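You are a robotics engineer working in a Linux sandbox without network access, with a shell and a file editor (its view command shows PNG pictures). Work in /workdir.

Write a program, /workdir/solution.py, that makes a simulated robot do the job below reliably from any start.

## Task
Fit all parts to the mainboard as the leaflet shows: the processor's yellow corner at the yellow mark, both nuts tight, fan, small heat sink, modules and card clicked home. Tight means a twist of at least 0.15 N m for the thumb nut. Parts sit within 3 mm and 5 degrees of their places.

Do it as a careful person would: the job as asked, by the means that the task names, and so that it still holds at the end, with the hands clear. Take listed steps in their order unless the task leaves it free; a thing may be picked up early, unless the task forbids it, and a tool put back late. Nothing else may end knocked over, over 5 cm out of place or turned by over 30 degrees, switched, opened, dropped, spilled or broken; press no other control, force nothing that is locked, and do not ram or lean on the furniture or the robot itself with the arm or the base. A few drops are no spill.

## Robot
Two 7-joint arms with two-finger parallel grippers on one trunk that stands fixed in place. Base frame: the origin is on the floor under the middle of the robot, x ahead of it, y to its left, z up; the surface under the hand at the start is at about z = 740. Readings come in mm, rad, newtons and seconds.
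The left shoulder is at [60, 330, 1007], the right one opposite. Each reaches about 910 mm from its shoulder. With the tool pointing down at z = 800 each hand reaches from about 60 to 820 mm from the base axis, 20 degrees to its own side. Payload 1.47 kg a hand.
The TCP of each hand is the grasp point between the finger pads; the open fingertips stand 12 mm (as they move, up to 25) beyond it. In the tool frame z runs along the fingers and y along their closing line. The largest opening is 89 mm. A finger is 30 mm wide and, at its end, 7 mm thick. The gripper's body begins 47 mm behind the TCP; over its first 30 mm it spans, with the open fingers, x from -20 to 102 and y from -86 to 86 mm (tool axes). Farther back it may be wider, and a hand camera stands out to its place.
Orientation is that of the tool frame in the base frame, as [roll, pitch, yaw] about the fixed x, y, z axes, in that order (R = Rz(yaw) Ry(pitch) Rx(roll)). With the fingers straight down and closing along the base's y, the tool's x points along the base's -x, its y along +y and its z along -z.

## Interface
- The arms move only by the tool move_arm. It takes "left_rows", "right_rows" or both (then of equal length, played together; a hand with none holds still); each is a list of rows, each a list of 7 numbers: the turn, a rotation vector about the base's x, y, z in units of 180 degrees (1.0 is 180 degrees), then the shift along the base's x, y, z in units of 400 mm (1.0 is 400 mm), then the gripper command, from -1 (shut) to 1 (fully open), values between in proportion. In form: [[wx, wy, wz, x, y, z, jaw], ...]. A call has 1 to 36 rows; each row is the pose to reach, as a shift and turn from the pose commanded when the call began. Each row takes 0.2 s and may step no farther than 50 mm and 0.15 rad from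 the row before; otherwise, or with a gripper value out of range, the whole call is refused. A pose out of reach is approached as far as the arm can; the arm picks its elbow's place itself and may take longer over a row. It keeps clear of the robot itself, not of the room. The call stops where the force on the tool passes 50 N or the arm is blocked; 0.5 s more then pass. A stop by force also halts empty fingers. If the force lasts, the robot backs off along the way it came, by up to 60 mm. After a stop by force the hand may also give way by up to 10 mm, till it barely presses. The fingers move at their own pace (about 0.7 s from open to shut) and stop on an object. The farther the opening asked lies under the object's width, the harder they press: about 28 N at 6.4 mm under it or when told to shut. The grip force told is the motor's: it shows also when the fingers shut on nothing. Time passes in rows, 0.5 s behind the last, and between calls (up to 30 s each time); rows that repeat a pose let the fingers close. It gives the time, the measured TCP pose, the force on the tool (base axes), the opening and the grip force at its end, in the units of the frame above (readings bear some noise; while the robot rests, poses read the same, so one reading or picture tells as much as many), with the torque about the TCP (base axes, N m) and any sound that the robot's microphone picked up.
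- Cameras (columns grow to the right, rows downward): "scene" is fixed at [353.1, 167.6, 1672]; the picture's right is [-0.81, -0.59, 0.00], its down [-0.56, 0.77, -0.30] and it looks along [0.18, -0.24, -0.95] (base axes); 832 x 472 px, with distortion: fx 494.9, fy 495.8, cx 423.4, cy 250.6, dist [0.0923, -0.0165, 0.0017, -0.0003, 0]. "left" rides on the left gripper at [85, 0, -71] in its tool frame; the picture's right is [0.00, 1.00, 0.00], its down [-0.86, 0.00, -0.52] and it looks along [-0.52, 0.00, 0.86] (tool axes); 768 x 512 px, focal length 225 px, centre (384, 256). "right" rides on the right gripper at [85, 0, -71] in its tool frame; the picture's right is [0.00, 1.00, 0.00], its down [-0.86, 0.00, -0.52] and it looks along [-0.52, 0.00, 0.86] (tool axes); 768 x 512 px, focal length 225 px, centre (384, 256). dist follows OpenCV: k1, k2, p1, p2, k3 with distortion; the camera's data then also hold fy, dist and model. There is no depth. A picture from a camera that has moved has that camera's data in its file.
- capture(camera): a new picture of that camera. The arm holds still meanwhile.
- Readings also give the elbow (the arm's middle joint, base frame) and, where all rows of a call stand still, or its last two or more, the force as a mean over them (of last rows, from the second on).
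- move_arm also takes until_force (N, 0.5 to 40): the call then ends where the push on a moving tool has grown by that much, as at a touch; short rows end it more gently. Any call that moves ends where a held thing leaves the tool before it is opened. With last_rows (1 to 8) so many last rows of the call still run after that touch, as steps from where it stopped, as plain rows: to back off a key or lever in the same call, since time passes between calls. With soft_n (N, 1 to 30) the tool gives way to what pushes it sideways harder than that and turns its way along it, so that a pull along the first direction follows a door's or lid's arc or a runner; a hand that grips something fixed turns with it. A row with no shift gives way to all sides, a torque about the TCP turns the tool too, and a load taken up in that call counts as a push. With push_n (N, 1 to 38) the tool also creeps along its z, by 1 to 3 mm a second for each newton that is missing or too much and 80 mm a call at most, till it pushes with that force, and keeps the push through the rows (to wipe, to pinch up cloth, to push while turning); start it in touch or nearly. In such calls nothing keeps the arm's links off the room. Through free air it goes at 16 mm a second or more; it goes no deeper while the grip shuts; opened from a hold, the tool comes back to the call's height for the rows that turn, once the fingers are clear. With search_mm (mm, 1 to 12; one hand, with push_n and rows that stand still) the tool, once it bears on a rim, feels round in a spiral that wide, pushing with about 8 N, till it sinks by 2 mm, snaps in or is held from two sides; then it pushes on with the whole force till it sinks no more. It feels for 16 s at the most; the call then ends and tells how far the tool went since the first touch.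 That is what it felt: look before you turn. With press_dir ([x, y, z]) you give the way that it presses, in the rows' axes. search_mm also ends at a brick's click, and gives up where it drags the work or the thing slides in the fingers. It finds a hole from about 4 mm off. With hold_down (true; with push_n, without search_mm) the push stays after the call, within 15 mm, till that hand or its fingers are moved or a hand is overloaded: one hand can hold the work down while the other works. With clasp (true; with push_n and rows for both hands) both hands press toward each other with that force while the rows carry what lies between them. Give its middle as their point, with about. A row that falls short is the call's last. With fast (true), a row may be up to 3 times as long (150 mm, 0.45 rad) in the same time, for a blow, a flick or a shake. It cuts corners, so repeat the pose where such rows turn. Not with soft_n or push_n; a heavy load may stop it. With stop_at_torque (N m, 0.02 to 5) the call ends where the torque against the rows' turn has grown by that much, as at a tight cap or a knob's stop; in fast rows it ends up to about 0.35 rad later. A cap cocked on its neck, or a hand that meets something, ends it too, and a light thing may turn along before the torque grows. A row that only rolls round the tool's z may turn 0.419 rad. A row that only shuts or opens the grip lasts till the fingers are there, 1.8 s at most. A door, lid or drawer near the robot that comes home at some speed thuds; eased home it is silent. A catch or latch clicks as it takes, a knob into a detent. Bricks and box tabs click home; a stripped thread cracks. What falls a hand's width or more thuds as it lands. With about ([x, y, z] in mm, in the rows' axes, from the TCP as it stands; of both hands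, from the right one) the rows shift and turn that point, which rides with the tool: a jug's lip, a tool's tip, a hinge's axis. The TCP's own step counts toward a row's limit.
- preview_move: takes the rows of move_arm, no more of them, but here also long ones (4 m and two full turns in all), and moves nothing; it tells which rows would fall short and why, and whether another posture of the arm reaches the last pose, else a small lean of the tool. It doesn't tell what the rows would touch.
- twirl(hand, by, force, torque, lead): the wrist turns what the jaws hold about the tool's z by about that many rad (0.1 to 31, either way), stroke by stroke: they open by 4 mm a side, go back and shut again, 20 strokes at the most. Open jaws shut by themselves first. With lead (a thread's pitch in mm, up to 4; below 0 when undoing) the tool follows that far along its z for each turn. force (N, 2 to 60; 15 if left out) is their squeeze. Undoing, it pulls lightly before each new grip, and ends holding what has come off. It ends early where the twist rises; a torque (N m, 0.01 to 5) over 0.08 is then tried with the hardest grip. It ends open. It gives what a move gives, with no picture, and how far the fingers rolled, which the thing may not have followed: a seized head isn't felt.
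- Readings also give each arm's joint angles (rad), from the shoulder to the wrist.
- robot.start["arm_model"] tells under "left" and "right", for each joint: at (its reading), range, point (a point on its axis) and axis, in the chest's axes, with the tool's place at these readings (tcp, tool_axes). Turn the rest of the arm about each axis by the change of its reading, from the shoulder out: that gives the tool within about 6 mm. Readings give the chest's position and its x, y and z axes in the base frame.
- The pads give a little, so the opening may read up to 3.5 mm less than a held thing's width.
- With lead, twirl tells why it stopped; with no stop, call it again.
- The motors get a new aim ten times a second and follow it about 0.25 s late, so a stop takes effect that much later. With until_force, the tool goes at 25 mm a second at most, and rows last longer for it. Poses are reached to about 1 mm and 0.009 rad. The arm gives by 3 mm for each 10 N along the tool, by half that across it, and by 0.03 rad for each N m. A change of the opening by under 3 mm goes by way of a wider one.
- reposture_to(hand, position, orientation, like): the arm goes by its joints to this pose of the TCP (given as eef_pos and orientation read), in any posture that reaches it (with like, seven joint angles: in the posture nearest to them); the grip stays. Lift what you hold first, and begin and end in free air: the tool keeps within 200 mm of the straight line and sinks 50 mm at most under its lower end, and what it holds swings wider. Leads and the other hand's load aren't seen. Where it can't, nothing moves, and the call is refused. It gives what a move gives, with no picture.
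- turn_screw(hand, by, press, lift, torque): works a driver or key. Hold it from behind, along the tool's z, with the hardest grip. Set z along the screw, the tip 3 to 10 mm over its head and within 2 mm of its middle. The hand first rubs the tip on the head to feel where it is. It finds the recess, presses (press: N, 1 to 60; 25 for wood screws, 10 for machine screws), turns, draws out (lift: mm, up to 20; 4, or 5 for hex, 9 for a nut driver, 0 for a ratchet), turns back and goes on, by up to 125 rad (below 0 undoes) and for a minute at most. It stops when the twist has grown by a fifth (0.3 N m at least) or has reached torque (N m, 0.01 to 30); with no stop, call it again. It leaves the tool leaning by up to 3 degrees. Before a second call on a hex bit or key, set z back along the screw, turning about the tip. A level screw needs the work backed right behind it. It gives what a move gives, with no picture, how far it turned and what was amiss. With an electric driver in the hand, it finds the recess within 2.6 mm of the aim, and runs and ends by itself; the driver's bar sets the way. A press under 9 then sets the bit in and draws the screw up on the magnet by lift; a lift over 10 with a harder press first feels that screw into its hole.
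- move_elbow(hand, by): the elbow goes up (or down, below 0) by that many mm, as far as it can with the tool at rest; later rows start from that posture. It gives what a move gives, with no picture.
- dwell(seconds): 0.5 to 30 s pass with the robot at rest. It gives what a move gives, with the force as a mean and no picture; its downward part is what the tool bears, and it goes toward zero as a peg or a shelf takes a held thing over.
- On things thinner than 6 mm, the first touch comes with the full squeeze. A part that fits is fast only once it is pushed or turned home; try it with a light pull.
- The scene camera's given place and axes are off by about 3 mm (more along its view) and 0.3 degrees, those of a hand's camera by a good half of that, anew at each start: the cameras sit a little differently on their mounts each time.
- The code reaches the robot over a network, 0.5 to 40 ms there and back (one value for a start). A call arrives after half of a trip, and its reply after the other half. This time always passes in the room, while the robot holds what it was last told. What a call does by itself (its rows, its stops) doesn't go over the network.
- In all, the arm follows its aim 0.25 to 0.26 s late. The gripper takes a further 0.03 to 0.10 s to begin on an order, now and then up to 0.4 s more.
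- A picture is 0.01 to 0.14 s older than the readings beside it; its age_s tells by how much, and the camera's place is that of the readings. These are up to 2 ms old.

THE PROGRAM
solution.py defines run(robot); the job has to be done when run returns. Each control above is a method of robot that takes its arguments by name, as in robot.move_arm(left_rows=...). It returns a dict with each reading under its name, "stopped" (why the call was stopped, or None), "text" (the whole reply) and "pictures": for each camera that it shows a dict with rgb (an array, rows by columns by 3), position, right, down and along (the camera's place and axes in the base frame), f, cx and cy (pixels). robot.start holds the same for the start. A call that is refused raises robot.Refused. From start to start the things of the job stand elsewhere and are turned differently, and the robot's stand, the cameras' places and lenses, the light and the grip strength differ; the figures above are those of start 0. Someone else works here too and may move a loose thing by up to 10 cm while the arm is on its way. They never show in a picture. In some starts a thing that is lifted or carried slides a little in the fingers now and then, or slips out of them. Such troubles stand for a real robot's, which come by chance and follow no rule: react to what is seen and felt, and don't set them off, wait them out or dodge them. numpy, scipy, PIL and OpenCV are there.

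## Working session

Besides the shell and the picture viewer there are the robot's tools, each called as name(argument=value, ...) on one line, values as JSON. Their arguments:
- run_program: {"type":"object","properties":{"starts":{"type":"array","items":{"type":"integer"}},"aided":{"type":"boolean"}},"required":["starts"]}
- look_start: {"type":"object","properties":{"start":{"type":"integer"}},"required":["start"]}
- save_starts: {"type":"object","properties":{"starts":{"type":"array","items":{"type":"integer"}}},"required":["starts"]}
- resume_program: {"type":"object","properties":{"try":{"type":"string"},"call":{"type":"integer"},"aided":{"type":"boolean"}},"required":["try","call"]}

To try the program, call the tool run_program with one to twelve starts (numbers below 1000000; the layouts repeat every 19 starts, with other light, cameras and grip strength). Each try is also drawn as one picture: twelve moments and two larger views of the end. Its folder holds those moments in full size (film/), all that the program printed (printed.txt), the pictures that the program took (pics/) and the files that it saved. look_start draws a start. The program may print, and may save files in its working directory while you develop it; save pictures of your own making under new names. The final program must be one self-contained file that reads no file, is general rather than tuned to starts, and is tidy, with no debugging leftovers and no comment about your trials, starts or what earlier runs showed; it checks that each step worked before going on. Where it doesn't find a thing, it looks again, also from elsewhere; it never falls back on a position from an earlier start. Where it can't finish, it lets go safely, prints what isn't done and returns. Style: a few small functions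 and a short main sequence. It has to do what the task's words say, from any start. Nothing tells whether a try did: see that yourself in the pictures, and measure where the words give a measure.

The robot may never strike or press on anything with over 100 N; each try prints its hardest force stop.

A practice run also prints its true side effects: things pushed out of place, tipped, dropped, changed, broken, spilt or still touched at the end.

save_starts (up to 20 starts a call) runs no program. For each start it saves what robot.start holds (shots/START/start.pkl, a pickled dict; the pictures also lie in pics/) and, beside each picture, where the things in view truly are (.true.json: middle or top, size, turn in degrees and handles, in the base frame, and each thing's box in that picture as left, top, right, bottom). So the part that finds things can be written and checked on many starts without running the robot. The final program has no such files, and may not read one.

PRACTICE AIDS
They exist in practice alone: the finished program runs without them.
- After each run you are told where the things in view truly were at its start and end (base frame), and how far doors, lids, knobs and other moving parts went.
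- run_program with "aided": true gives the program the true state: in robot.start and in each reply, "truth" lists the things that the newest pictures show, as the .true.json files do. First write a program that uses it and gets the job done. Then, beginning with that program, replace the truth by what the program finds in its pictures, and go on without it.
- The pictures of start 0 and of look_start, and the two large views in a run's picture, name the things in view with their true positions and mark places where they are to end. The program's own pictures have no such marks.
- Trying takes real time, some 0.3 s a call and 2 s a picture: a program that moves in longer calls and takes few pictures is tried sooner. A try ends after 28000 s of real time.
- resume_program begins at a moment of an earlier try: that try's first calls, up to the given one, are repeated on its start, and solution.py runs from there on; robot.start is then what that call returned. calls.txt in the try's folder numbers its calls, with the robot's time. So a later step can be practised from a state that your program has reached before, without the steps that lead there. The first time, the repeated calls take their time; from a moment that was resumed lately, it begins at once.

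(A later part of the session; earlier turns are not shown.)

View /tmp/a.png

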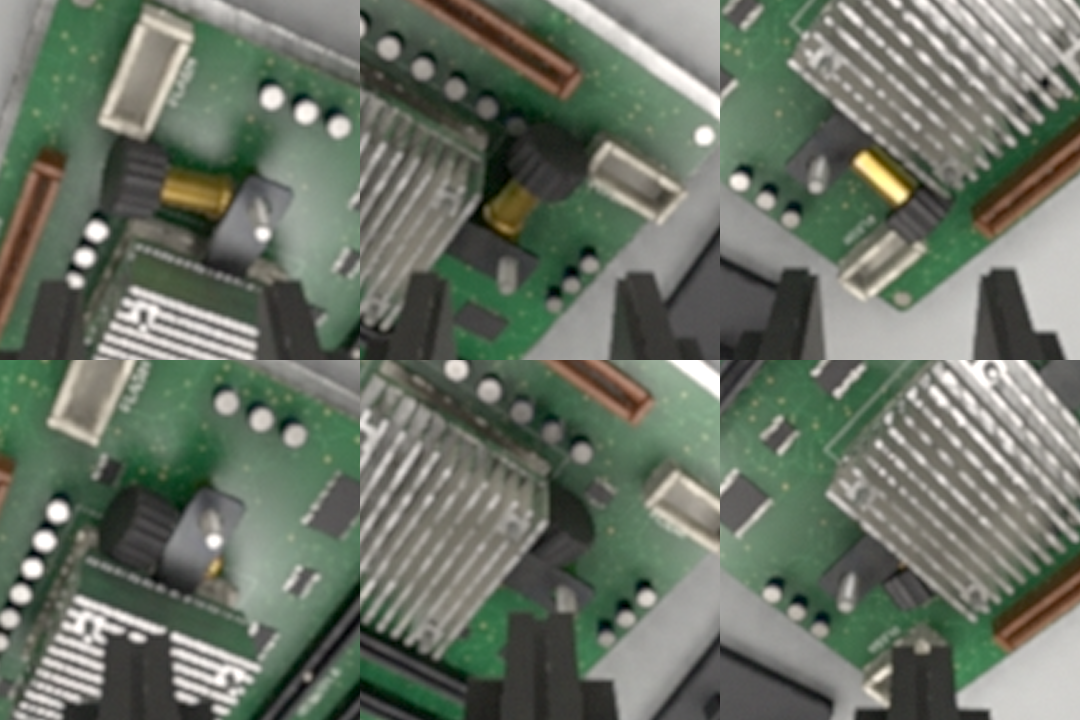

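```bash
cd /workdir; ls; ls runs | tail -5; wc -l src/*.py; cat dev/final.py; cat dev/build.sh
```

```text
__pycache__
dev
pics
runs
shots
solution.py
src
start0
023_start159
023_start160
023_start161
023_start162
023_start163
   72 src/a_head.py
  106 src/b_shape.py
  138 src/c_kit.py
  170 src/d_fit.py
   96 src/e_search.py
  163 src/e_tumble.py
  189 src/f_arm.py
  217 src/g_bench.py
  144 src/h_plan.py
  353 src/i_job.py
 1648 total
"""Builds the final program: the sources without the lines that only log."""
import glob, re, sys
text = ''.join(open(f).read() for f in sorted(glob.glob('/workdir/src/*.py')))
lines = [l for l in text.split('\n') if not re.match(r"\s*(note\(|trace\(|_T\[)", l)]
text = '\n'.join(lines)
assert not re.search(r'\b(note|trace|truth_of|told|desc)\(|_T\[', text)
open(sys.argv[1] if len(sys.argv) > 1 else '/workdir/solution.py', 'w').write(text)
compile(text, 'solution.py', 'exec')
print(len(lines), 'lines; longest', max(map(len, lines)), '; over 120:', sum(len(l) > 120 for l in lines))
#!/bin/sh
cd /workdir; cat src/*.py dev/trace.py $1 > solution.py; python3 -m py_compile solution.py && wc -l solution.py
```

```bash
cd /workdir; cat src/i_job.py
```

```text
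# ---------------------------------------------------------------- carrying

HOVER = 45
MEETING = (490, 0)


def behind(hand, distance):
    return hand @ pose(z=-distance)


def take(arm, part, grip):
    """Shuts the fingers on the part, a little deeper if they slide off; returns whether they have it."""
    arm.go(behind(part.frame @ grip.hand, 25))
    for hand in (behind(part.frame @ grip.hand, -deeper) for deeper in (0, 1.3)):
        arm.go(hand, step=4, until_force=5)
        if norm(gap(arm.frame, hand)) > 4.5:
            break
        if norm((hand - arm.frame)[:3, 3]) > 1:
            arm.shift(*(hand - arm.frame)[:3, 3])
        error = gap(arm.frame, hand)
        arm.jaws(0)
        if -3.5 < arm.width - grip.width < 2.5 and arm.width > grip.width / 2:
            part.put(arm.frame @ nudge(error * (1, 0, 1, 0, 1, 0)) @ inv(grip.hand), arm)
            arm.held, arm.span = part, grip.width
            return True
        arm.jaws(grip.width + PLAY)
    let_go(arm, grip.width + PLAY)
    return False


def let_go(arm, opening, distance=HOVER):
    arm.unload()
    arm.jaws(opening)
    arm.go(behind(arm.aim, min(distance, 30)), step=10)
    arm.go(behind(arm.aim, max(0, distance - 30)))


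def shove(bench, part):
    """Sweeps the shut fingers through a part that lies where they cannot grip it."""
    arm, middle = bench.nearest_arm(part.frame), moved(part.frame, part.shape.middle)
    corners, sweeps = moved(part.frame, part.shape.dots), []
    for twist, angle, depth in itertools.product(range(-90, 90, 30), range(0, 360, 20), (2, 5, 9)):
        way, hand = pose(yaw=angle)[:3, 0], arm.upright(*middle[:2], corners[:, 2].max() - depth + fingertip(0), twist)
        back = ((middle - corners[corners[:, 2] > corners[:, 2].max() - depth - 1]) @ way).max()
        back += abs(in_axes(hand, way)) @ (15.5, 8, 0) + 3
        path = [pose(*way * along) @ hand for along in np.linspace(-back, 30 - back, 4)]
        cost = sum(crowding(bench, frame, 0, 0, part) for frame in path) + arm.strain(hand) + 10 / depth + back / 5
        cost -= clearance(part.shape, pose(*way * 12) @ raised(part.frame, 5), bench.scene(part))
        sweeps.append((cost, path[0], path[-1]))
    cost, start, end = cheapest(*sweeps)
    if cost > LIMIT:
        raise Trouble(f"the {part.name} lies out of the fingers' reach")
    note('RESULT shove', part.name, round(cost, 1), desc(start), desc(end))
    bench.misses.append(start)
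    arm.opening = 0
    arm.travel(raised(start, HOVER))
    arm.go(start, end, step=3, until_force=5)
    arm.unload()
    arm.go(raised(arm.aim, HOVER), step=10)


def pick(bench, part):
    """Finds the part, grips it and draws it straight up; returns the Hold that it is to be fitted with."""
    for attempt in range(5):
        first, last = plan(bench, part)
        if first is None:
            shove(bench, part)
            raise Lost(f"the {part.name} had to be pushed free")
        arm = first.arm
        part.put(first.frame, part.base)
        bench.use(arm)
        arm.opening = first.grip.width + PLAY
        arm.travel(behind(part.frame @ first.grip.hand, HOVER))
        found_often = part.fallen and attempt > 1
        if (found_often or bench.see(part, arm, [arm.look()])) and norm(gap(first.frame, part.frame)) < 8:
            if not take(arm, part, first.grip):
                bench.misses.append(part.frame @ first.grip.hand)
                raise Lost(f"the fingers missed the {part.name}")
            arm.go(raised(arm.aim, 20), step=5)
            return last
    raise Trouble(f"the {part.name} cannot be made out")


def meeting_pose(hands):
    """A pose of the part above the table that suits both arms, given each arm's hand in the part's frame."""
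    (right, first), (left, second) = sorted(hands, key=lambda pair: pair[0].side)
    turn = Rotation.align_vectors([[0, 1, 0]], [first[:3, 2] - second[:3, 2]])[0]
    level = nudge(np.r_[0, 0, 0, turn.as_rotvec(degrees=True)])
    corners = np.vstack([moved(hand, hand_shape(20).corners) for hand in (first, second)])
    choices = []
    for pitch, roll, yaw in itertools.product(range(0, 360, 15), (-20, 0, 20), (-30, 0, 30)):
        frame = pose(*MEETING, 0, yaw, 0, roll) @ pose(pitch=pitch) @ level
        frame = raised(frame, TRAVEL_Z - moved(frame, corners)[:, 2].min())
        cost = sum(arm.strain(frame @ hand) + (tilt_of(frame @ hand) / 45) ** 2 for arm, hand in hands)
        choices.append((cost, frame))
    return cheapest(*choices)[1]


def hand_over(bench, giver, hold):
    """Passes the held part to the other hand; returns the Hold that it is to be fitted with."""
    part, taker = giver.held, hold.arm
    for _ in range(4):
        giver.travel(meeting_pose([(giver, inv(part.place)), (taker, hold.grip.hand)]) @ inv(part.place))
        taker.opening, expected = hold.grip.width + PLAY, part.frame
        taker.travel(behind(expected @ hold.grip.hand, 130))
        taker.go(behind(expected @ hold.grip.hand, 35))
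        bench.see_held(giver, [giver.look(), taker.look()], LOOSE_IN_HAND, range(0, part.period, 90))
        if norm(gap(expected, part.frame)) < 15 and take(taker, part, hold.grip):
            giver.held = None
            let_go(giver, giver.span + 6, 130)
            giver.park()
            return hold
        taker.go(behind(taker.aim, 90))
        hold = plan_taking(bench, giver)
    raise Trouble(f"the {part.name} does not change hands")


def set_down(bench, arm):
    """Lays what the arm holds on the freest bit of the table."""
    part, spots = arm.held, grid_over(bench.area, 10).reshape(-1, 2)
    dots = np.vstack([moved(frame, shape.dots[::3])[:, :2] for shape, frame in bench.scene(part)])
    hands = [arm.upright(*spot, TABLE_Z + 40, 0) for spot in spots]
    hand = cheapest(*((arm.strain(hand) - norm(dots - hand[:2, 3], axis=1).min(), hand) for hand in hands))[1]
    corners = np.vstack([hand_shape(round(arm.width)).corners, moved(part.place, part.shape.corners)])
    hand = raised(hand, TABLE_Z - moved(hand, corners)[:, 2].min())
    arm.travel(raised(hand, 25))
    arm.go(raised(hand, -5), step=3, until_force=3)
    arm.release().fallen = True
    let_go(arm, arm.span + PLAY)


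# ---------------------------------------------------------------- fitting

def line_up(bench, arm, goal, height, slack):
    """Holds the part over its goal on the board, and measures board and part afresh."""
    def hand():
        return bench.board.frame @ goal @ inv(arm.held.place)

    for _ in range(4):
        expected = hand()
        arm.travel(raised(expected, height))
        view = arm.look()
        bench.see_held(arm, [view], slack)
        if bench.see(bench.board, arm, [view]) and norm(gap(expected, hand())) < 8:
            return
    raise Trouble("the mainboard cannot be made out")


def press(arm, goal, limit):
    """Pushes the held part down in line with its goal, until it clicks, resists or strays."""
    for _ in range(25):
        error = (goal - arm.held.frame)[:3, 3]
        note('      rel', (-error).round(1))
        if arm.clicked or arm.force[2] > limit or norm(error[:2]) > 2.5 or error[2] > 9:
            return
        arm.shift(*(0.5 * error[:2] + 0.06 * arm.force[:2]), -1.2)


def coax(arm, goal):
    """Helps a part that bears on a rim into its opening: along a slot, or else round in a spiral."""
    arm.unload(5)
    if arm.held.slotted:
        arm.follow([pose(*goal[:3, 0] * along) @ arm.aim for along in (1.2, 2.4, 0, -1.2, -2.4, 0)])
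    else:
        arm.follow([arm.aim] * 2, push_n=max(arm.held.push, 8), search_mm=4, press_dir=[0, 0, -1])
        arm.aim = arm.frame


def insert(arm, goal):
    """Lowers the held part to its goal; returns whether it is in its opening."""
    part, arm.clicked = arm.held, False
    arm.go(raised(goal, part.entry + 2 - part.release) @ inv(part.place), step=5, until_force=4)
    arm.go(raised(goal, -1) @ inv(part.place), step=1.5, until_force=3)
    for attempt in range(3):
        if part.fastening != "press":
            press(arm, goal, part.push)
        error = (part.frame - goal)[:3, 3]
        note('RESULT insert', part.name, error.round(1), arm.clicked)
        if arm.clicked or part.fastening != "click" and error[2] < 1.5 or norm(error[:2]) > 4 or attempt == 2:
            break
        coax(arm, goal)
    return arm.clicked or error[2] < 1.5 and norm(error[:2]) < 2.5


def place(bench, arm, goal, slack):
    """Sets the held part into its place on the board and lets go of it; returns whether it clicked."""
    part = arm.held
    line_up(bench, arm, goal, 75, slack)
    for _ in range(6):
        line_up(bench, arm, goal, part.entry + 10, slack)
        if insert(arm, bench.board.frame @ goal):
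            arm.release().put(bench.board.frame @ raised(goal, -part.release - 0.5), bench.board)
            part.fallen = False
            let_go(arm, arm.span + PLAY - 4)
            if part.fastening == "rest":
                bench.see(part, arm, [arm.look()])
            return arm.clicked
        arm.unload()
        arm.go(raised(arm.aim, 25), step=5)
        slack = LOOSE_IN_HAND
    raise Trouble(f"the {part.name} does not go in")


def carry(bench, part):
    """Takes a part from where it is to its place; returns whether it clicked home."""
    hold = pick(bench, part)
    if hold is None:
        set_down(bench, part.base)
        raise Lost(f"the {part.name} had to be laid down")
    slack = LOOSE_IN_HAND if part.fallen or part.base is not hold.arm else IN_HAND
    if part.base is not hold.arm:
        hold = hand_over(bench, part.base, hold)
    return place(bench, hold.arm, inv(bench.board.frame) @ hold.frame, slack)


def press_down(bench, part):
    """Draws a part over its seat with the shut fingers and presses on it; returns whether it is home."""
    arm = bench.nearest_arm(part.frame)
    seat = cheapest(*((norm(gap(seat, part.frame)), seat) for seat in part.alike(bench.board.frame @ part.seat)))[1]
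    top = seat @ pose(0, 3.5 * part.slotted, part.shape.high[2])
    hand = cheapest(*((arm.strain(hand), hand) for hand in (top @ pose(yaw=turn) @ DOWN for turn in (0, 180))))[1]
    hand = arm.within_reach(behind(hand, fingertip(0)))
    x, y, _, _, _, yaw = gap(seat, part.frame)
    touch = seat @ pose(x, y, 0, yaw) @ inv(seat) @ hand
    arm.opening, arm.clicked = 0, False
    arm.travel(raised(touch, 20))
    arm.go(raised(touch, -2), step=1.5, until_force=3)
    if norm((x, y, yaw)) > 1.5:
        arm.follow(arm.route(arm.aim, raised(hand, (arm.aim - hand)[2, 3] - 1), 1))
    for _ in range(20):
        if arm.force[2] < part.push and not arm.clicked and (arm.frame - hand)[2, 3] > -4:
            arm.shift(0, 0, -1.2)
    proud = (arm.frame - hand)[2, 3]
    note('RESULT press_down', part.name, arm.clicked, round(proud, 1))
    arm.unload()
    arm.go(raised(hand, HOVER), step=10)
    if arm.clicked or abs(proud) < 1.5:
        part.put(seat, bench.board)
    return arm.clicked or abs(proud) < 1.5


def install(bench, part):
    """Brings a part home, again and again if need be."""
    for _ in range(12):
        note('=====', part.name)
        try:
            if not bench.in_seat(part):
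                if carry(bench, part):
                    return
            elif part.fastening in ("rest", "screw") or press_down(bench, part):
                return
            else:
                raise Lost(f"the {part.name} is not home")
        except Lost as lost:
            note('RESULT lost', lost)
            print(f"Looking again, because {lost}.")
            bench.find_fallen(part)
    raise Trouble(f"the {part.name} keeps getting lost")


# ---------------------------------------------------------------- nuts

KNOB = 21.6


def twist_tight(arm):
    """Twists on in short steps; returns whether the nut resists with more than the twist asked for."""
    twists = [0, 0]
    for _ in range(16):
        twists = sorted(twists + [arm.torque[2] if arm.roll(9, stop_at_torque=0.3) else 0.3])
        if twists[-3] > 0.19:
            break
    note('      torques', np.array(twists[2:]))
    return twists[-2] > 0.16


def screw(bench, nut, strokes):
    """Turns a nut down by so many strokes at most; returns whether it is tight."""
    note('=====', 'screw', nut.name)
    arm = bench.nearest_arm(nut.frame)
    first, last = TWIST_RANGE[::-arm.side]

    def around_nut():
        return arm.upright(*moved(bench.board.frame @ nut.seat, (0, 0, 23.8 + fingertip(KNOB))), first)

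    arm.opening = KNOB + PLAY
    arm.travel(raised(around_nut(), HOVER))
    if not bench.see(bench.board, arm, [arm.look()]):
        arm.travel(raised(around_nut(), HOVER))
    resists = tight = False
    for _ in range(strokes):
        if not arm.go(around_nut(), step=4, until_force=6):
            break
        arm.jaws(0)
        if abs(arm.width - KNOB) > 2.5:
            break
        tight = resists and twist_tight(arm)
        resists = not (resists or arm.roll(abs(last - first), stop_at_torque=0.15))
        arm.jaws(KNOB + PLAY)
        if tight:
            break
        arm.roll(arm.side * (arm.twist(arm.aim) - first))
    let_go(arm, KNOB + PLAY)
    note('RESULT screw', nut.name, tight)
    return tight


def tighten(bench, nuts):
    """Runs the first nut down, then tightens both in turn.  A nut that has come off is put on again."""
    screw(bench, nuts[0], 6)
    for nut in nuts[::-1] + nuts[1:]:
        for _ in range(4):
            if screw(bench, nut, 14):
                break
            bench.find_fallen(nut)
            install(bench, nut)
        else:
            raise Trouble(f"the {nut.name} does not come tight")


# ---------------------------------------------------------------- the job

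def clear_away(bench, arm):
    """Frees a hand of what it still holds, and takes it away from the work."""
    try:
        if arm.held:
            arm.unload()
            set_down(bench, arm)
        arm.park()
    except (Trouble, arm.robot.Refused) as trouble:
        print(f"While clearing away, {trouble}.")


def run(robot):
    bench = Bench(robot)
    _T['bench'] = bench
    nuts = [part for part in bench.parts if part.fastening == "screw"]
    to_do = list(bench.parts)
    try:
        bench.get_bearings()
        for part in bench.parts:
            install(bench, part)
            if part is nuts[-1]:
                tighten(bench, nuts)
            to_do.remove(part)
    except (Trouble, robot.Refused) as trouble:
        print(f"Stopped, because {trouble}. Not done:", ", ".join(part.name for part in to_do))
        note('RESULT stopped', trouble)
    finally:
        for arm in bench.arms:
            clear_away(bench, arm)
```

```bash
cd /workdir; cat src/h_plan.py
```

```text
# ---------------------------------------------------------------- choosing grips

PLAY = 11            # how much wider than a part the fingers open
HANDOVER_COST, LIMIT = 14, 80
ACROSS = {"x": pose(yaw=90), "y": pose(), "z": pose(roll=90)}

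Grip = collections.namedtuple("Grip", "cost hand width")      # the hand's pose in the part's frame
Hold = collections.namedtuple("Hold", "cost arm grip frame")  # an arm with a grip on the part at a pose


def cheapest(*choices):
    return min(choices, key=lambda choice: choice[0])


def pinch_grips(block, half_x, width, half_z):
    """Grips that close along the y axis of a block: from all round, at several places and depths."""
    face = np.insert(grid_over(np.array([[-1, -1], [1.01, 1.01]]), 0.05).reshape(-1, 2) * (half_x, half_z), 1, 0, 1)
    full = min(1, 15 / max(half_x, half_z)) * min(1, 9 / min(half_x, half_z))
    for angle in range(0, 360, 10):
        x, _, z = (face @ pose(pitch=angle)[:3, :3]).T
        for aside in np.linspace(-1, 1, 9) * (x.max() + 11):
            under = z[abs(x - aside) < 15]
            for depth in (1.5, 2.5, 5, 7.5, 10, 13, 18):
                share = min(1, (under < under.min() + depth).sum() / len(face) / full)
                hand = block @ pose(pitch=angle) @ pose(aside, 0, under.min() + depth - fingertip(width))
                yield Grip(1.5 * (1 - share) + 12 / depth + abs(aside) / 8, hand, width)


@functools.cache
def grips(shape, pinches):
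    """All grips in which the fingers touch the part only where they should."""
    found = []
    for rank, (axes, middle, halves) in enumerate(pinches):
        for axis in axes:
            half_x, half_y, half_z = abs(np.array(halves) @ ACROSS[axis][:3, :3])
            found += [Grip(cost + 2.5 * rank, hand @ pose(yaw=flip), width)
                      for cost, hand, width in pinch_grips(pose(*middle) @ ACROSS[axis], half_x, 2 * half_y, half_z)
                      if clearance(hand_shape(round(width + 2)), hand, [(shape, np.eye(4))]) > 0 for flip in (0, 180)]
    return found


def crowding(bench, hand, width, play, *without):
    """How little room the hand has at a pose, open and shut; infinite if none."""
    wide, shut = hand_shape(round(width + play)), hand_shape(round(width))
    room = moved(hand, shut.corners)[:, 2].min() + 0.5 - TABLE_Z
    for shape in (wide, shut):
        room = min(room, clearance(shape, hand, bench.scene(*without))) if room >= 0 else room
    x, y, height = moved(raised(hand, -TABLE_Z), wide.corners).T
    (_, right), (far, left) = bench.area
    beyond = max(0, *(x - far - 10 - height / 2), *(np.maximum(right - y, y - left)[height < 100] - 25))
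    missed = sum(norm(gap(hand, miss)) < 25 for miss in bench.misses)
    return max(0, 2 - room) + beyond / 4 + 10 * missed if room >= 0 else math.inf


def buried(scene, hands, widths):
    """A quick test of many poses of the hand: whether a corner of it is under the table or in something on it."""
    depth, (widths, kinds) = depth_gauge(scene), np.unique(widths, return_inverse=True)
    corners = np.array([hand_shape(round(width)).corners for width in widths]).swapaxes(0, 1)
    placed = ((hands[:, :3, :3] @ corner[kinds, :, None])[..., 0] + hands[:, :3, 3] for corner in corners)
    return np.any([depth(points) > 0.5 for points in placed], 0)


def holds(bench, part, frame, play):
    """For each arm and grip on the part at a pose: the least it may cost, and a function for the Hold itself."""
    frames, choices = part.alike(frame), grips(part.shape, part.pinches)
    hands = np.array(frames)[:, None] @ np.array([grip.hand for grip in choices])
    tilts = tilt_of(hands)
    usable = tilts < 66
    widths = np.broadcast_to([grip.width + play for grip in choices], usable.shape)
    usable[usable.copy()] = ~buried(bench.scene(part), hands[usable], widths[usable])
    costs = np.where(usable, tilts / 10 + np.maximum(tilts - 55, 0), np.inf) + [grip.cost for grip in choices]
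    costs = np.hstack([costs + arm.strain(hands) for arm in bench.arms])

    @functools.cache
    def hold(number):
        arm, grip = bench.arms[number // len(choices)], choices[number % len(choices)]
        best = Hold(math.inf, arm, grip, frame)
        for turn in np.argsort(costs[:, number]):
            if costs[turn, number] < best.cost:
                cost = costs[turn, number] + crowding(bench, frames[turn] @ grip.hand, grip.width, play, part)
                best = cheapest(best, Hold(cost, arm, grip, frames[turn]))
        return best
    return costs.min(0), hold


def affordable(costs, hold):
    """A spread of the possible Holds, with more of the cheap ones."""
    numbers = np.argsort(costs)[:(costs < LIMIT).sum()]
    ranks = np.unique((np.linspace(0, 1, 1500, endpoint=False) ** 2 * len(numbers)).astype(int))
    numbers = numbers[ranks[:len(numbers)]]
    return sorted((hold(number) for number in numbers if hold(number).cost < LIMIT), key=lambda found: found.cost)


def handover(part, givers, takers, limit):
    """A cheap pair of Holds, one for each arm, that can be on the part together."""
    def best_of(pairs, best):
        for giver, taker in sorted(pairs, key=lambda pair: pair[0].cost + pair[1].cost):
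            cost = giver.cost + taker.cost + HANDOVER_COST
            if cost < best[0] and giver.arm is not taker.arm and giver.grip.hand[:3, 2] @ taker.grip.hand[:3, 2] < 0.4:
                scene = [(hand_shape(round(giver.grip.width + 4)), giver.grip.hand)]
                room = clearance(hand_shape(round(taker.grip.width + PLAY - 2)), taker.grip.hand, scene)
                best = cheapest(best, (cost + max(0, 3 - room) if room > 0.5 else math.inf, giver, taker))
        return best

    takers = [Hold(cost, arm, grip._replace(hand=turn @ grip.hand), frame @ inv(turn))
              for cost, arm, grip, frame in takers for turn in part.alike(np.eye(4))]
    shares = np.random.default_rng(0).random((100000 if givers and takers else 0, 2)) ** 2
    ranks = np.unique((shares * (len(givers), len(takers))).astype(int), axis=0)
    best = best_of([(givers[i], takers[j]) for i, j in ranks], (limit, None, None))
    if best[1] is not None:
        best = best_of([(best[1], taker) for taker in takers], best)
        best = best_of([(giver, best[2]) for giver in givers], best)
    return best


def fitting_holds(bench, part):
    return holds(bench, part, raised(bench.board.frame @ part.seat, part.release + 0.5), PLAY - 4)


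def plan(bench, part):
    """The Holds for picking the part up and for fitting it, or None; their arms differ if it has to change hands."""
    (picks, pick_hold), (fits, fit_hold) = holds(bench, part, part.frame, PLAY), fitting_holds(bench, part)
    best = LIMIT, None, None
    for number in np.argsort(picks + fits):
        if picks[number] + fits[number] < best[0] and pick_hold(number).cost + fits[number] < best[0]:
            best = cheapest(best, (pick_hold(number).cost + fit_hold(number).cost, pick_hold(number), fit_hold(number)))
    if best[0] > picks.min() + fits.min() + HANDOVER_COST:
        best = cheapest(best, handover(part, affordable(picks, pick_hold), affordable(fits, fit_hold), best[0]))
    if best[1] is None:
        best = LIMIT, next(iter(affordable(picks, pick_hold)), None), None
    note('plan', part.name, f'{best[0]:.1f}', *(told(h) for h in best[1:] if h))
    return best[1:]


def plan_taking(bench, giver):
    """The Hold with which the other arm can take over what an arm holds, and fit it."""
    part = giver.held
    giving = Hold(0, giver, Grip(0, inv(part.place), giver.span), part.frame)
    taking = handover(part, [giving], affordable(*fitting_holds(bench, part)), LIMIT)[2]
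    if taking is None:
        raise Trouble(f"the {part.name} cannot change hands")
    return taking
```

```bash
cd /workdir; cat src/a_head.py src/b_shape.py src/c_kit.py src/f_arm.py
```

```text
"""Assembles the mainboard kit in the order of its leaflet.

Every thing is described by a few convex solids.  The hand cameras find a thing
by matching its top view, then by fitting its edges.  Each part is picked up,
measured in the fingers, pressed home by force and checked before the next.
Lengths are in mm, angles in degrees unless said otherwise.
"""
import collections
import dataclasses
import functools
import itertools
import math

import cv2
import numpy as np
from scipy.ndimage import gaussian_filter
from scipy.spatial import ConvexHull
from scipy.spatial.transform import Rotation

TABLE_Z = 740.0


class Trouble(Exception):
    """A step did not work."""


class Lost(Trouble):
    """A part is not where it was thought to be."""


# ---------------------------------------------------------------- poses

def pose(x=0.0, y=0.0, z=0.0, yaw=0.0, pitch=0.0, roll=0.0):
    frame = np.eye(4)
    frame[:3, :3] = Rotation.from_euler("xyz", [roll, pitch, yaw], degrees=True).as_matrix()
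    frame[:3, 3] = x, y, z
    return frame


def nudge(step):
    """The pose of a small shift (3 values) and rotation vector (3 values)."""
    frame = np.eye(4)
    frame[:3, :3] = cv2.Rodrigues(np.radians(step[3:6]))[0]
    frame[:3, 3] = step[:3]
    return frame


def gap(a, b):
    """Shift and rotation vector from pose a to pose b, in a's axes."""
    between = inv(a) @ b
    return np.r_[between[:3, 3], Rotation.from_matrix(between[:3, :3]).as_rotvec(degrees=True)]


def moved(frame, points):
    return np.asarray(points, float) @ frame[:3, :3].T + frame[:3, 3]


def raised(frame, height):
    return pose(z=height) @ frame


def yaw_of(frame):
    return math.degrees(math.atan2(-frame[0, 1], frame[1, 1]))


def unit(vectors):
    return vectors / np.maximum(np.linalg.norm(vectors, axis=-1, keepdims=True), 1e-9)


inv, norm = np.linalg.inv, np.linalg.norm


# ---------------------------------------------------------------- shapes

GREY, WHITE, STEEL = (165, 165, 160), (220, 212, 190), (205, 203, 197)
ALLOY, FINS = (140, 138, 133), (145, 143, 138)
DARK, BLACK, PITCH = (64, 64, 63), (48, 47, 47), (30, 32, 31)
GREEN, MOSS, YELLOW, BROWN = (52, 100, 58), (58, 88, 60), (232, 188, 50), (100, 62, 40)
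BRASS, GOLD = (120, 90, 36), (185, 142, 52)
RED, ORANGE = (175, 48, 42), (228, 122, 60)
BLUE, SKY, NAVY = (42, 70, 132), (52, 88, 160), (42, 58, 108)


def prism(outline, low, high, colour, top=None):
    """A convex outline (anticlockwise) drawn out along z."""
    outline = np.array(outline, float)
    n = len(outline)
    corners = np.vstack([np.c_[outline, np.full(n, low)], np.c_[outline, np.full(n, high)]])
    sides = unit(np.roll(outline, -1, 0) - outline)
    normals = np.vstack([np.c_[sides[:, 1], -sides[:, 0], np.zeros(n)], [0, 0, -1], [0, 0, 1]])
    ring = [(i, (i + 1) % n) for i in range(n)]
    edges = ring + [(i + n, j + n) for i, j in ring] + [(i, i + n) for i in range(n)]
    return corners, normals, np.array(edges), [colour] * (n + 1) + [top or colour]


def box(x, y, half_x, half_y, low, high, colour, bevel=0.0):
    signs = [(1, -1), (1, 1), (-1, 1), (-1, -1)]
    outline = [(x + a * half_x, y + b * half_y) for a, b in signs]
    if bevel:
        outline = [(x + a * (half_x - bevel * cut), y + b * (half_y - bevel * (1 - cut)))
                   for a, b in signs for cut in ((1, 0) if a * b < 0 else (0, 1))]
    return prism(outline, low, high, colour)


def disc(x, y, radius, low, high, colour, sides=12, top=None):
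    angles = np.arange(sides) * 2 * np.pi / sides
    radius *= 3 / (1 + 2 * math.cos(math.pi / sides))
    return prism(np.c_[x + radius * np.cos(angles), y + radius * np.sin(angles)], low, high, colour, top)


class Shape:
    """Coloured convex solids in a thing's own frame, whose origin is under its middle."""

    def __init__(self, solids, shiny=False, rough=None):
        corners, normals, edges, colours = zip(*solids)
        self.shiny = shiny                              # whether it mirrors what is round it
        self.rough = Shape(rough) if rough else self    # a plainer stand-in for searching
        self.corners = np.vstack(corners)
        self.normals = np.vstack(normals)
        self.offsets = np.hstack([(c @ n.T).max(0) for c, n in zip(corners, normals)])
        firsts = np.cumsum([0] + [len(c) for c in corners])
        self.edges = np.vstack([e + first for e, first in zip(edges, firsts)])
        counts = [len(n) for n in normals]
        self.first_face = np.cumsum([0] + counts[:-1])
        self.owner = np.repeat(np.arange(len(counts)), counts)
        self.colours = np.vstack(colours).astype(float)
        self.low, self.high = self.corners.min(0), self.corners.max(0)
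        self.middle = (self.low + self.high) / 2
        self.dots = np.vstack([np.linspace(a, b, int(norm(b - a) / 7) + 2)[:-1]
                               for a, b in self.corners[self.edges]] + [self.corners])

    def distance(self, points, enough):
        """How far the nearest of the points is from the solids, up to `enough`; below 0 if inside."""
        points = points[((points > self.low - enough) & (points < self.high + enough)).all(1)]
        if not len(points):
            return enough
        return min(enough, np.maximum.reduceat(points @ self.normals.T - self.offsets, self.first_face, 1).min())

    def cast(self, frame, origin, rays):
        """Range and number of the face that each ray meets first."""
        origin, rays = moved(inv(frame), origin), rays @ frame[:3, :3]
        ranges, faces = np.full(len(rays), np.inf), np.zeros(len(rays), int)
        walls = (np.array([self.low, self.high])[:, None] - origin) / (rays + 1e-12)
        near = np.flatnonzero(walls.min(0).max(1) <= walls.max(0).min(1))
        for some in np.array_split(near, len(near) // 2000 + 1):
            slope = (rays[some] @ self.normals.T + 1e-9).astype(np.float32)
            reach = (self.offsets - self.normals @ origin).astype(np.float32) / slope
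            enter = np.where(slope < 0, reach, -np.inf)
            first = np.maximum.reduceat(enter, self.first_face, 1)
            last = np.minimum.reduceat(np.where(slope > 0, reach, np.inf), self.first_face, 1)
            first[(first > last) | (first < 0)] = np.inf
            ranges[some] = first.min(1)
            faces[some] = np.where(self.owner == first.argmin(1)[:, None], enter, -np.inf).argmax(1)
        return ranges, faces


def clearance(shape, frame, scene):
    """The least distance, up to 5, from a placed shape to a scene; below 0 if they overlap."""
    least = 5.0
    for other, other_frame in scene:
        between = inv(other_frame) @ frame
        least = shape.distance(moved(inv(between), other.dots), other.distance(moved(between, shape.dots), least))
        if least < 0:
            break
    return least


def render(scene, origin, rays):
    """Range and colour along rays through a scene, a list of (shape, pose)."""
    ranges, colours = np.full(len(rays), np.inf), np.tile(np.array(GREY, float), (len(rays), 1))
    for shape, frame in scene:
        new_ranges, faces = shape.cast(frame, origin, rays)
        nearer = new_ranges < ranges
        shaded = shape.colours * (0.55 + 0.45 * np.clip(shape.normals @ frame[2, :3], 0, 1))[:, None]
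        ranges[nearer], colours[nearer] = new_ranges[nearer], shaded[faces[nearer]]
    return ranges, colours


# ---------------------------------------------------------------- the kit

def triangle(x, y, leg, height):
    return prism([(x, y), (x + leg, y), (x, y + leg)], height - 0.5, height, YELLOW)


def both(values=(1,)):
    return [sign * value for value in values for sign in (-1, 1)]


def guides(x, y, half, leg, wall, high, colour):
    """Four angled guides at the corners of a square on the board."""
    return [box(x + a * (half - along / 2), y + b * (half - across / 2), along / 2, across / 2, 15.5, high, colour)
            for a in both() for b in both() for along, across in ((leg, wall), (wall, leg))]


BOARD = Shape(
    [box(0, 0, 89.4, 89.4, 0, 7.6, STEEL, 2), box(0, 0, 85, 85, 9.1, 15.5, GREEN, 1),
     box(0, 18, 26, 26, 15.5, 20, WHITE), triangle(-37.1, -19.1, 14.3, 15.7),
     box(-66, -15, 11, 11, 15.5, 17, DARK), box(62, -20, 9, 6.2, 15.5, 17, DARK),
     box(0, 72, 36.1, 4.25, 15.5, 26, BROWN), box(-68, 58, 12.8, 4.4, 15.5, 27, PITCH),
     box(68, 58, 15, 6.5, 15.5, 26, WHITE)]
    + [box(0, y, 70, 3.9, 15.5, 23.6, PITCH) for y in (-43, -67)]
    + [box(x, y, 1.5, 3.9, 23.6, 32, PITCH) for x in both([68.5]) for y in (-43, -67)]
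    + [box(x, y, 1.8, 2.2, 15.5, 36, WHITE) for x in both([72]) for y in (-43, -67)]
    + guides(0, 18, 23.5, 13, 2.8, 27.2, WHITE) + guides(-66, -15, 15.5, 7.6, 2, 21.8, PITCH)
    + [disc(x, y, 3.1, 15.5, 26.5, PITCH, 6, STEEL)
       for x, y in [(x, 53) for x in range(-30, 31, 10)] + [(-75.5, 26), (-75.5, 36), (76, 6), (76, 16), (76, 26)]]
    + [disc(x, y, 2.8, 15.5, 16.5, STEEL, 8) for x in both([79]) for y in both([79])]
    + [disc(x, 18, 4, 15.5, 28.5, BRASS, 6) for x in both([50])]
    + [disc(x, 18, 2.5, 28.5, 45, STEEL, 6) for x in both([50])])
PARTS_HOLDER = Shape(
    [box(0, 0, 50, 78, 0, 8, BLACK, 3), box(-24, -44, 13, 13, 8, 18, BLACK),
     box(-26, 8, 13.5, 4.9, 8, 17, BLACK), box(0, 54, 15.5, 6.5, 8, 17, BLACK)]
    + [disc(30, y, 1.9, 8, 18, BLACK, 4) for y in (-6, -52)])
CARD_HOLDER = Shape(
    [box(0, 0, 50, 78, 0, 8, BLACK, 3), box(35, 0, 4, 36, 8, 17, BLACK)]
    + [box(x, 0, 3.9, 70, 8, 15, BLACK) for x in (-35, 0)])
PROCESSOR = Shape(
    [box(0, 0, 20, 20, 2, 4, MOSS), box(0, 0, 18, 18, 0, 2, GOLD), triangle(-19.6, -19.6, 13.2, 4.2),
     prism([(15.8, -15.8), (15.8, 15.8), (-15.8, 15.8), (-15.8, -7.9), (-7.9, -15.8)], 4, 6.85, STEEL)])
SINK_FOOT = [box(0, 0, 26, 26, 0, 7, ALLOY), box(0, 0, 25, 25.8, 7, 7.1, DARK),
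             box(0, 0, 58.2, 7.2, 4.6, 5.9, BLACK, 1)]
LARGE_SINK = Shape(
    SINK_FOOT + [box(x, 0, 0.5, 26, 7, 25.6, FINS) for x in np.linspace(-25.5, 25.5, 13)],
    rough=SINK_FOOT + [box(0, 0, 25, 26, 7, 25.6, FINS)] + [box(x, 0, 0.5, 26, 7, 25.6, ALLOY) for x in both([25.5])])
NUT = Shape([disc(0, 0, 10.8, 22.7, 32.5, DARK), disc(0, 0, 4.6, 3, 22.7, GOLD, 8), disc(0, 0, 6.2, 0, 3, GOLD, 8)])
FAN = Shape([box(0, 0, 25, 25, 0, 15, BLACK, 2), disc(0, 0, 10.9, 14, 15.1, YELLOW)])
SMALL_SINK = Shape([box(0, 0, 13, 13, 0, 3, SKY), box(0, 0, 13, 13, 3, 18, BLUE)])
FLASH = Shape([box(0, 0, 13.6, 3.5, 12, 38, ORANGE), box(0, 0, 12, 3, 0, 12, BLACK),
               box(0, 0, 11.4, 3.6, 18, 32, WHITE)])
CELL = Shape([disc(0, 0, 10, -1.5, 1.5, STEEL, 16)], shiny=True)
CARD = Shape([box(0, 0, 45.8, 0.8, 12.5, 58.5, NAVY), box(0, 0, 33, 0.8, 0, 12.5, GOLD),
              box(0, -3.1, 13, 2.3, 21, 44.3, BRASS)])
MEMORY = Shape([box(0, 0, 61.6, 3, 9.7, 32.2, RED), box(0, 0, 66.5, 0.8, 6, 30.5, GREEN),
                box(0, 0, 66.5, 0.8, 0, 6, GOLD), box(-31, -2.8, 24, 0.3, 13, 30, WHITE)])


@dataclasses.dataclass(eq=False)
class Thing:
    """Something of the job.  Its place is kept relative to its base: a holder, a hand or the board."""
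    name: str
    shape: Shape
    base: object = None
    place: np.ndarray = None
    period: int = 360       # it looks and fits the same after this turn
    ribs: float = 0         # pitch of a pattern along x that can mislead a fit

    @property
    def frame(self):
        return self.place if self.base is None else self.base.frame @ self.place

    @property
    def known(self):
        return self.place is not None and getattr(self.base, "known", True)

    def alike(self, frame):
        """The poses that cannot be told from this one."""
        return [frame @ pose(yaw=turn) for turn in range(0, 360, self.period)]

    def put(self, frame, base=None):
        self.base, self.place = base, frame if base is None else inv(base.frame) @ frame


@dataclasses.dataclass(eq=False)
class Part(Thing):
    seat: np.ndarray = None   # its pose on the board
    pinches: tuple = ()       # closing axes, middle and half sizes of the blocks that the fingers can grip
    fastening: str = "click"
    push: float = 4           # the force that brings it home, N
    entry: float = 12         # height over the seat where it may first touch the board
    release: float = 0        # height over the seat where the hand has to let go of it
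    slotted: bool = False     # whether it stands in a long slot
    fallen: bool = False      # whether it may lie any way up
    home: tuple = None

    def __post_init__(self):
        self.home = self.base, self.place


def kit():
    """The board, the holders, and the parts in the order of the leaflet."""
    board = Thing("mainboard", BOARD)
    rack, stand = Thing("parts holder", PARTS_HOLDER), Thing("card holder", CARD_HOLDER)
    parts = [
        Part("processor", PROCESSOR, rack, pose(-24, -44, 18),
             seat=pose(0, 18, 20), fastening="press", push=10, release=8.4,
             pinches=(("xy", (0, 0, 3), (20, 20, 1)), ("z", (0, 0, 3.4), (14, 14, 3.4)))),
        Part("large heat sink", LARGE_SINK, period=180, ribs=4.25,
             seat=pose(0, 18, 26.8), fastening="rest", entry=16,
             pinches=(("y", (0, 0, 13), (26, 26, 12.6)), ("x", (0, 0, 16.6), (26, 26, 9)))),
        *(Part(f"{which} thumb nut", NUT, rack, pose(30, y, 8), period=30,
               seat=pose(x, 18, 32.7), fastening="screw", entry=14, release=4.9,
               pinches=(("y", (0, 0, 27.6), (1, 10.8, 4.9)), ("y", (0, 0, 13), (1, 4.6, 9)),
                        ("y", (0, 0, 1.5), (1, 6.2, 1.5)), ("z", (0, 0, 16.25), (4, 4, 16.25))))
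          for which, y, x in (("first", -6, 50), ("second", -52, -50))),
        Part("fan", FAN, period=90,
             seat=pose(0, 18, 51.5), push=10, entry=8,
             pinches=(("y", (0, 0, 7.5), (23, 25, 7.5)), ("z", (0, 0, 7.5), (24, 24, 7.5)))),
        Part("small heat sink", SMALL_SINK, period=90,
             seat=pose(-66, -15, 16.8), push=10, entry=6,
             pinches=(("y", (0, 0, 9), (13, 13, 9)), ("z", (0, 0, 9), (13, 13, 9)))),
        Part("flash module", FLASH, rack, pose(0, 54, 8), period=180,
             seat=pose(68, 58, 17), push=15,
             pinches=(("y", (0, 0, 25), (13.6, 3.5, 13)), ("x", (0, 0, 25), (13.6, 3.5, 13)),
                      ("z", (0, 0, 19), (12, 3, 19)))),
        Part("clock cell", CELL, rack, pose(-26, 8, 18, roll=90), period=45,
             seat=pose(-68, 58, 26.6, roll=90), fastening="rest", release=0.6,
             pinches=(("z", (0, 0, 0), (7, 7, 1.5)), ("y", (0, 0, 0), (1, 10, 1.5)))),
        Part("video card", CARD, stand, pose(35, 0, 8, 90, 0, 2),
             seat=pose(0, 72, 16.8), push=21, slotted=True,
             pinches=(("y", (0, -2.3, 32.6), (13, 3.1, 11.6)), ("y", (0, 0, 35.5), (45, 0.8, 23)),
                      ("z", (0, 0, 29.25), (33, 0.8, 29.25)))),
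        *(Part(f"{which} memory module", MEMORY, stand, pose(x, 0, 8, 90, 0, 2),
               seat=pose(0, y, 17), push=21, entry=16, slotted=True,
               pinches=(("y", (0, 0, 21), (61, 3.2, 11.2)), ("z", (0, 0, 16.1), (61, 0.8, 16.1))))
          for which, x, y in (("first", 0, -43), ("second", -35, -67)))]
    return board, [rack, stand], parts


# ---------------------------------------------------------------- arms

DOWN = pose(yaw=180, roll=180)
LENS = pose(85, 0, -71) @ pose(pitch=-31.15) @ pose(yaw=90)
WRIST_LENGTH, WRIST_OFFSET, FULL_STRETCH = 247.0, 76.0, 644.0
TWIST_RANGE = (-140, 160)
TRAVEL_Z = TABLE_Z + 95
RESTING_JOINTS = [0, -0.45, 0, 2.45, 0, 1.1, 0]


def in_axes(frames, vectors):
    """The x, y and z parts of vectors in the axes of frames."""
    return np.einsum("...ji,...j->i...", frames[..., :3, :3], vectors)


def tilt_of(hands):
    return np.degrees(np.arccos(np.clip(-hands[..., 2, 2], -1, 1)))


class Arm:
    """One arm: its readings, its moves and its camera."""

    def __init__(self, robot, name):
        self.robot, self.name, self.side = robot, name, 1 if name == "left" else -1
        self.shoulder = np.add(robot.start["chest position"], robot.start["arm_model"][name]["point"][0])
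        self.mount, self.gain = LENS, np.ones(3)
        self.held, self.span, self.clicked = None, 0.0, False
        self.read(robot.start)
        self.aim, self.opening = self.frame, min(self.width, 89.0)

    def read(self, reply):
        self.frame = pose(*reply[self.name + "_eef_pos"], *np.degrees(reply[self.name + "_orientation"])[::-1])
        self.force = np.array(reply.get(self.name + "_mean force", reply[self.name + "_ft_force"]))
        self.torque = np.array(reply[self.name + "_torque"])
        self.width = reply[self.name + "_gripper_width"]
        self.joints = reply[self.name + "_joint angles"]
        self.stopped = reply["stopped"] or ""
        self.clicked |= "snap" in str(reply.get("heard"))

    def bearing(self, frame):
        x, y = frame[:2, 3] - self.shoulder[:2]
        return math.degrees(math.atan2(y, x))

    def twist(self, hands):
        """How far the wrist is turned from its middle, where the camera is on the far side."""
        forearm = unit((hands[..., :3, 3] - self.shoulder) * (1, 1, 0)) - (0, 0, 0.6)
        x, y, _ = in_axes(hands, forearm)
        return self.side * np.degrees(np.arctan2(y, x))

    def stretch(self, hands):
        """The distance from shoulder to wrist that a pose needs."""
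        x, y, z = in_axes(hands, self.shoulder - hands[..., :3, 3])
        return np.hypot(np.hypot(x, y) - WRIST_OFFSET, z + WRIST_LENGTH)

    def strain(self, hands):
        """How awkward poses are for the arm; infinite where it cannot take them."""
        stretch, twist = self.stretch(hands), self.twist(hands)
        possible = (stretch < FULL_STRETCH + 8) & (TWIST_RANGE[0] < twist) & (twist < TWIST_RANGE[1])
        strain = np.maximum(stretch - FULL_STRETCH + 12, 0) / 2 + stretch / 200 + (twist / 130) ** 2
        return np.where(possible, strain, np.inf)

    def upright(self, x, y, z, twist):
        """A pose with the fingers straight down."""
        return pose(x, y, z, self.bearing(pose(x, y)) + self.side * twist - 180) @ DOWN

    def within_reach(self, frame, limit=FULL_STRETCH):
        """The pose, leaned toward the shoulder about its lowest point if it is too far away."""
        tip = self.held.place if self.held else pose(z=20)
        pivot = pose(*(frame @ tip)[:3, 3], self.bearing(frame))
        for lean in np.arange(0, 45, 0.25):
            leaned = pivot @ pose(pitch=-lean) @ inv(pivot) @ frame
            if self.stretch(leaned) <= limit:
                break
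        return leaned

    def route(self, start, goal, step):
        """Poses on the line between two poses, with the wrist turning the way that it can."""
        roll = self.side * (self.twist(start) - self.twist(goal))
        rest = gap(start, goal @ pose(yaw=-roll))[3:]
        shift = goal[:3, 3] - start[:3, 3]
        count = max(1, math.ceil(max(norm(shift) / step, (norm(rest[:2]) + abs(rest[2] + roll)) / 7)))
        frames = []
        for share in np.arange(1, count + 1) / count:
            frame = start @ nudge(np.r_[0, 0, 0, share * rest]) @ pose(yaw=share * roll)
            frame[:3, 3] = start[:3, 3] + share * shift
            frames.append(frame)
        return frames

    def follow(self, frames, **options):
        """Runs through the poses; returns whether the call ran to its end."""
        rows = []
        for frame in frames[:36]:
            turn = Rotation.from_matrix(frame[:3, :3] @ self.aim[:3, :3].T).as_rotvec() / np.pi
            rows.append([*turn.tolist(), *((frame - self.aim)[:3, 3] / 400).tolist(), self.opening / 44.5 - 1])
        self.read(self.robot.move_arm(**{self.name + "_rows": rows}, **options))
        stopped, self.aim = self.stopped, frames[len(rows) - 1]
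        if not stopped and norm((self.aim - self.frame)[:3, 3]) > 2 and norm(self.force) < 3:
            self.read(self.robot.dwell(seconds=0.5))
        error = gap(self.aim, self.frame)
        self.aim = self.frame if stopped or norm(error[:3]) > 3 else self.aim @ nudge(0.4 * error)
        trace(self, frames, options)
        self.check_hold(stopped)
        if stopped or len(frames) <= 36:
            return not stopped
        return norm(error) < 30 and self.follow(self.route(self.aim, frames[36], 40) + frames[37:], **options)

    def check_hold(self, stopped=""):
        if self.held and (self.width < self.span / 2 or "left the tool" in stopped):
            part = self.release()
            self.jaws(self.span + 10)
            raise Lost(f"the {part.name} slipped out of the fingers")

    def release(self, base=None):
        part, self.held = self.held, None
        part.put(part.frame, base)
        return part

    def shift(self, x, y, z, **options):
        return self.follow([pose(x, y, z) @ self.aim], **options)

    def go(self, *goals, step=40, **options):
        """Moves in straight lines through the poses and comes to rest at the last."""
        frames = [self.aim]
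        for goal in goals:
            frames += self.route(frames[-1], self.within_reach(goal), step)
        arrived = self.follow(frames[1:] + frames[-1:], **options)
        if not arrived and not options:
            raise Trouble(f"the {self.name} arm was stopped on its way")
        return arrived

    def cross(self, goal):
        """Goes up until the hand and what it holds pass over everything, across, and down to a pose."""
        corners = hand_shape(0).corners
        if self.held:
            corners = np.vstack([corners, moved(self.held.place, self.held.shape.corners)])
        safe = TRAVEL_Z - min((corners @ frame[2, :3]).min() for frame in self.route(self.aim, goal, 40) + [self.aim])
        over = [raised(frame, max(0, safe - frame[2, 3])) for frame in (self.aim, goal)]
        self.go(*(self.within_reach(frame, FULL_STRETCH - 15) for frame in over), goal)

    def travel(self, goal):
        """Goes to a pose, keeping the elbow on top so that the shoulder stays clear of its stops."""
        if norm((goal - self.aim)[:2, 3]) < 15 and norm(gap(self.aim, goal)[3:]) < 10:
            return self.go(goal)
        if abs(self.joints[2]) > 0.6:
            self.read(self.robot.move_elbow(hand=self.name, by=150))
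            note('elbow', np.array(self.joints), _T['t'], gap(self.aim, self.frame))
        self.cross(goal)
        if abs(self.joints[0]) > 2.6:
            note('RESULT untangle', np.array(self.joints))
            self.cross(self.resting())
            angles = Rotation.from_matrix(self.aim[:3, :3]).as_euler("xyz")
            self.read(self.robot.reposture_to(hand=self.name, position=self.aim[:3, 3].tolist(),
                                              orientation=angles.tolist(), like=RESTING_JOINTS))
            self.cross(goal)

    def roll(self, angle, **options):
        """Turns the hand about its fingers, clockwise from behind."""
        shares = np.linspace(0, 1, int(abs(angle) / 23.2) + 2)[1:]
        return self.follow([self.aim @ pose(yaw=share * angle) for share in shares], **options)

    def unload(self, force=0.0):
        """Backs off until the hand presses down with no more than about this force."""
        for _ in range(5):
            excess = self.force - (0, 0, min(force, self.force[2]))
            if norm(excess) > 2.5:
                self.shift(*(excess * (0.08, 0.08, 0.3)))

    def jaws(self, opening):
        self.opening = min(opening, 89.0)
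        self.follow([self.aim])

    def resting(self):
        return self.upright(400, 320 * self.side, TABLE_Z + 220, 0)

    def park(self):
        if norm((self.resting() - self.aim)[:3, 3]) > 10:
            self.travel(self.resting())

    def look(self):
        self.read(self.robot.dwell(seconds=0.5))
        self.check_hold()
        picture = self.robot.capture(camera=self.name)["pictures"][self.name]
        return View(picture, self)

    def look_at(self, x, y, height, twist):
        self.travel(self.within_reach(self.upright(x, y, TABLE_Z + height, twist), FULL_STRETCH - 25))
        return self.look()
```

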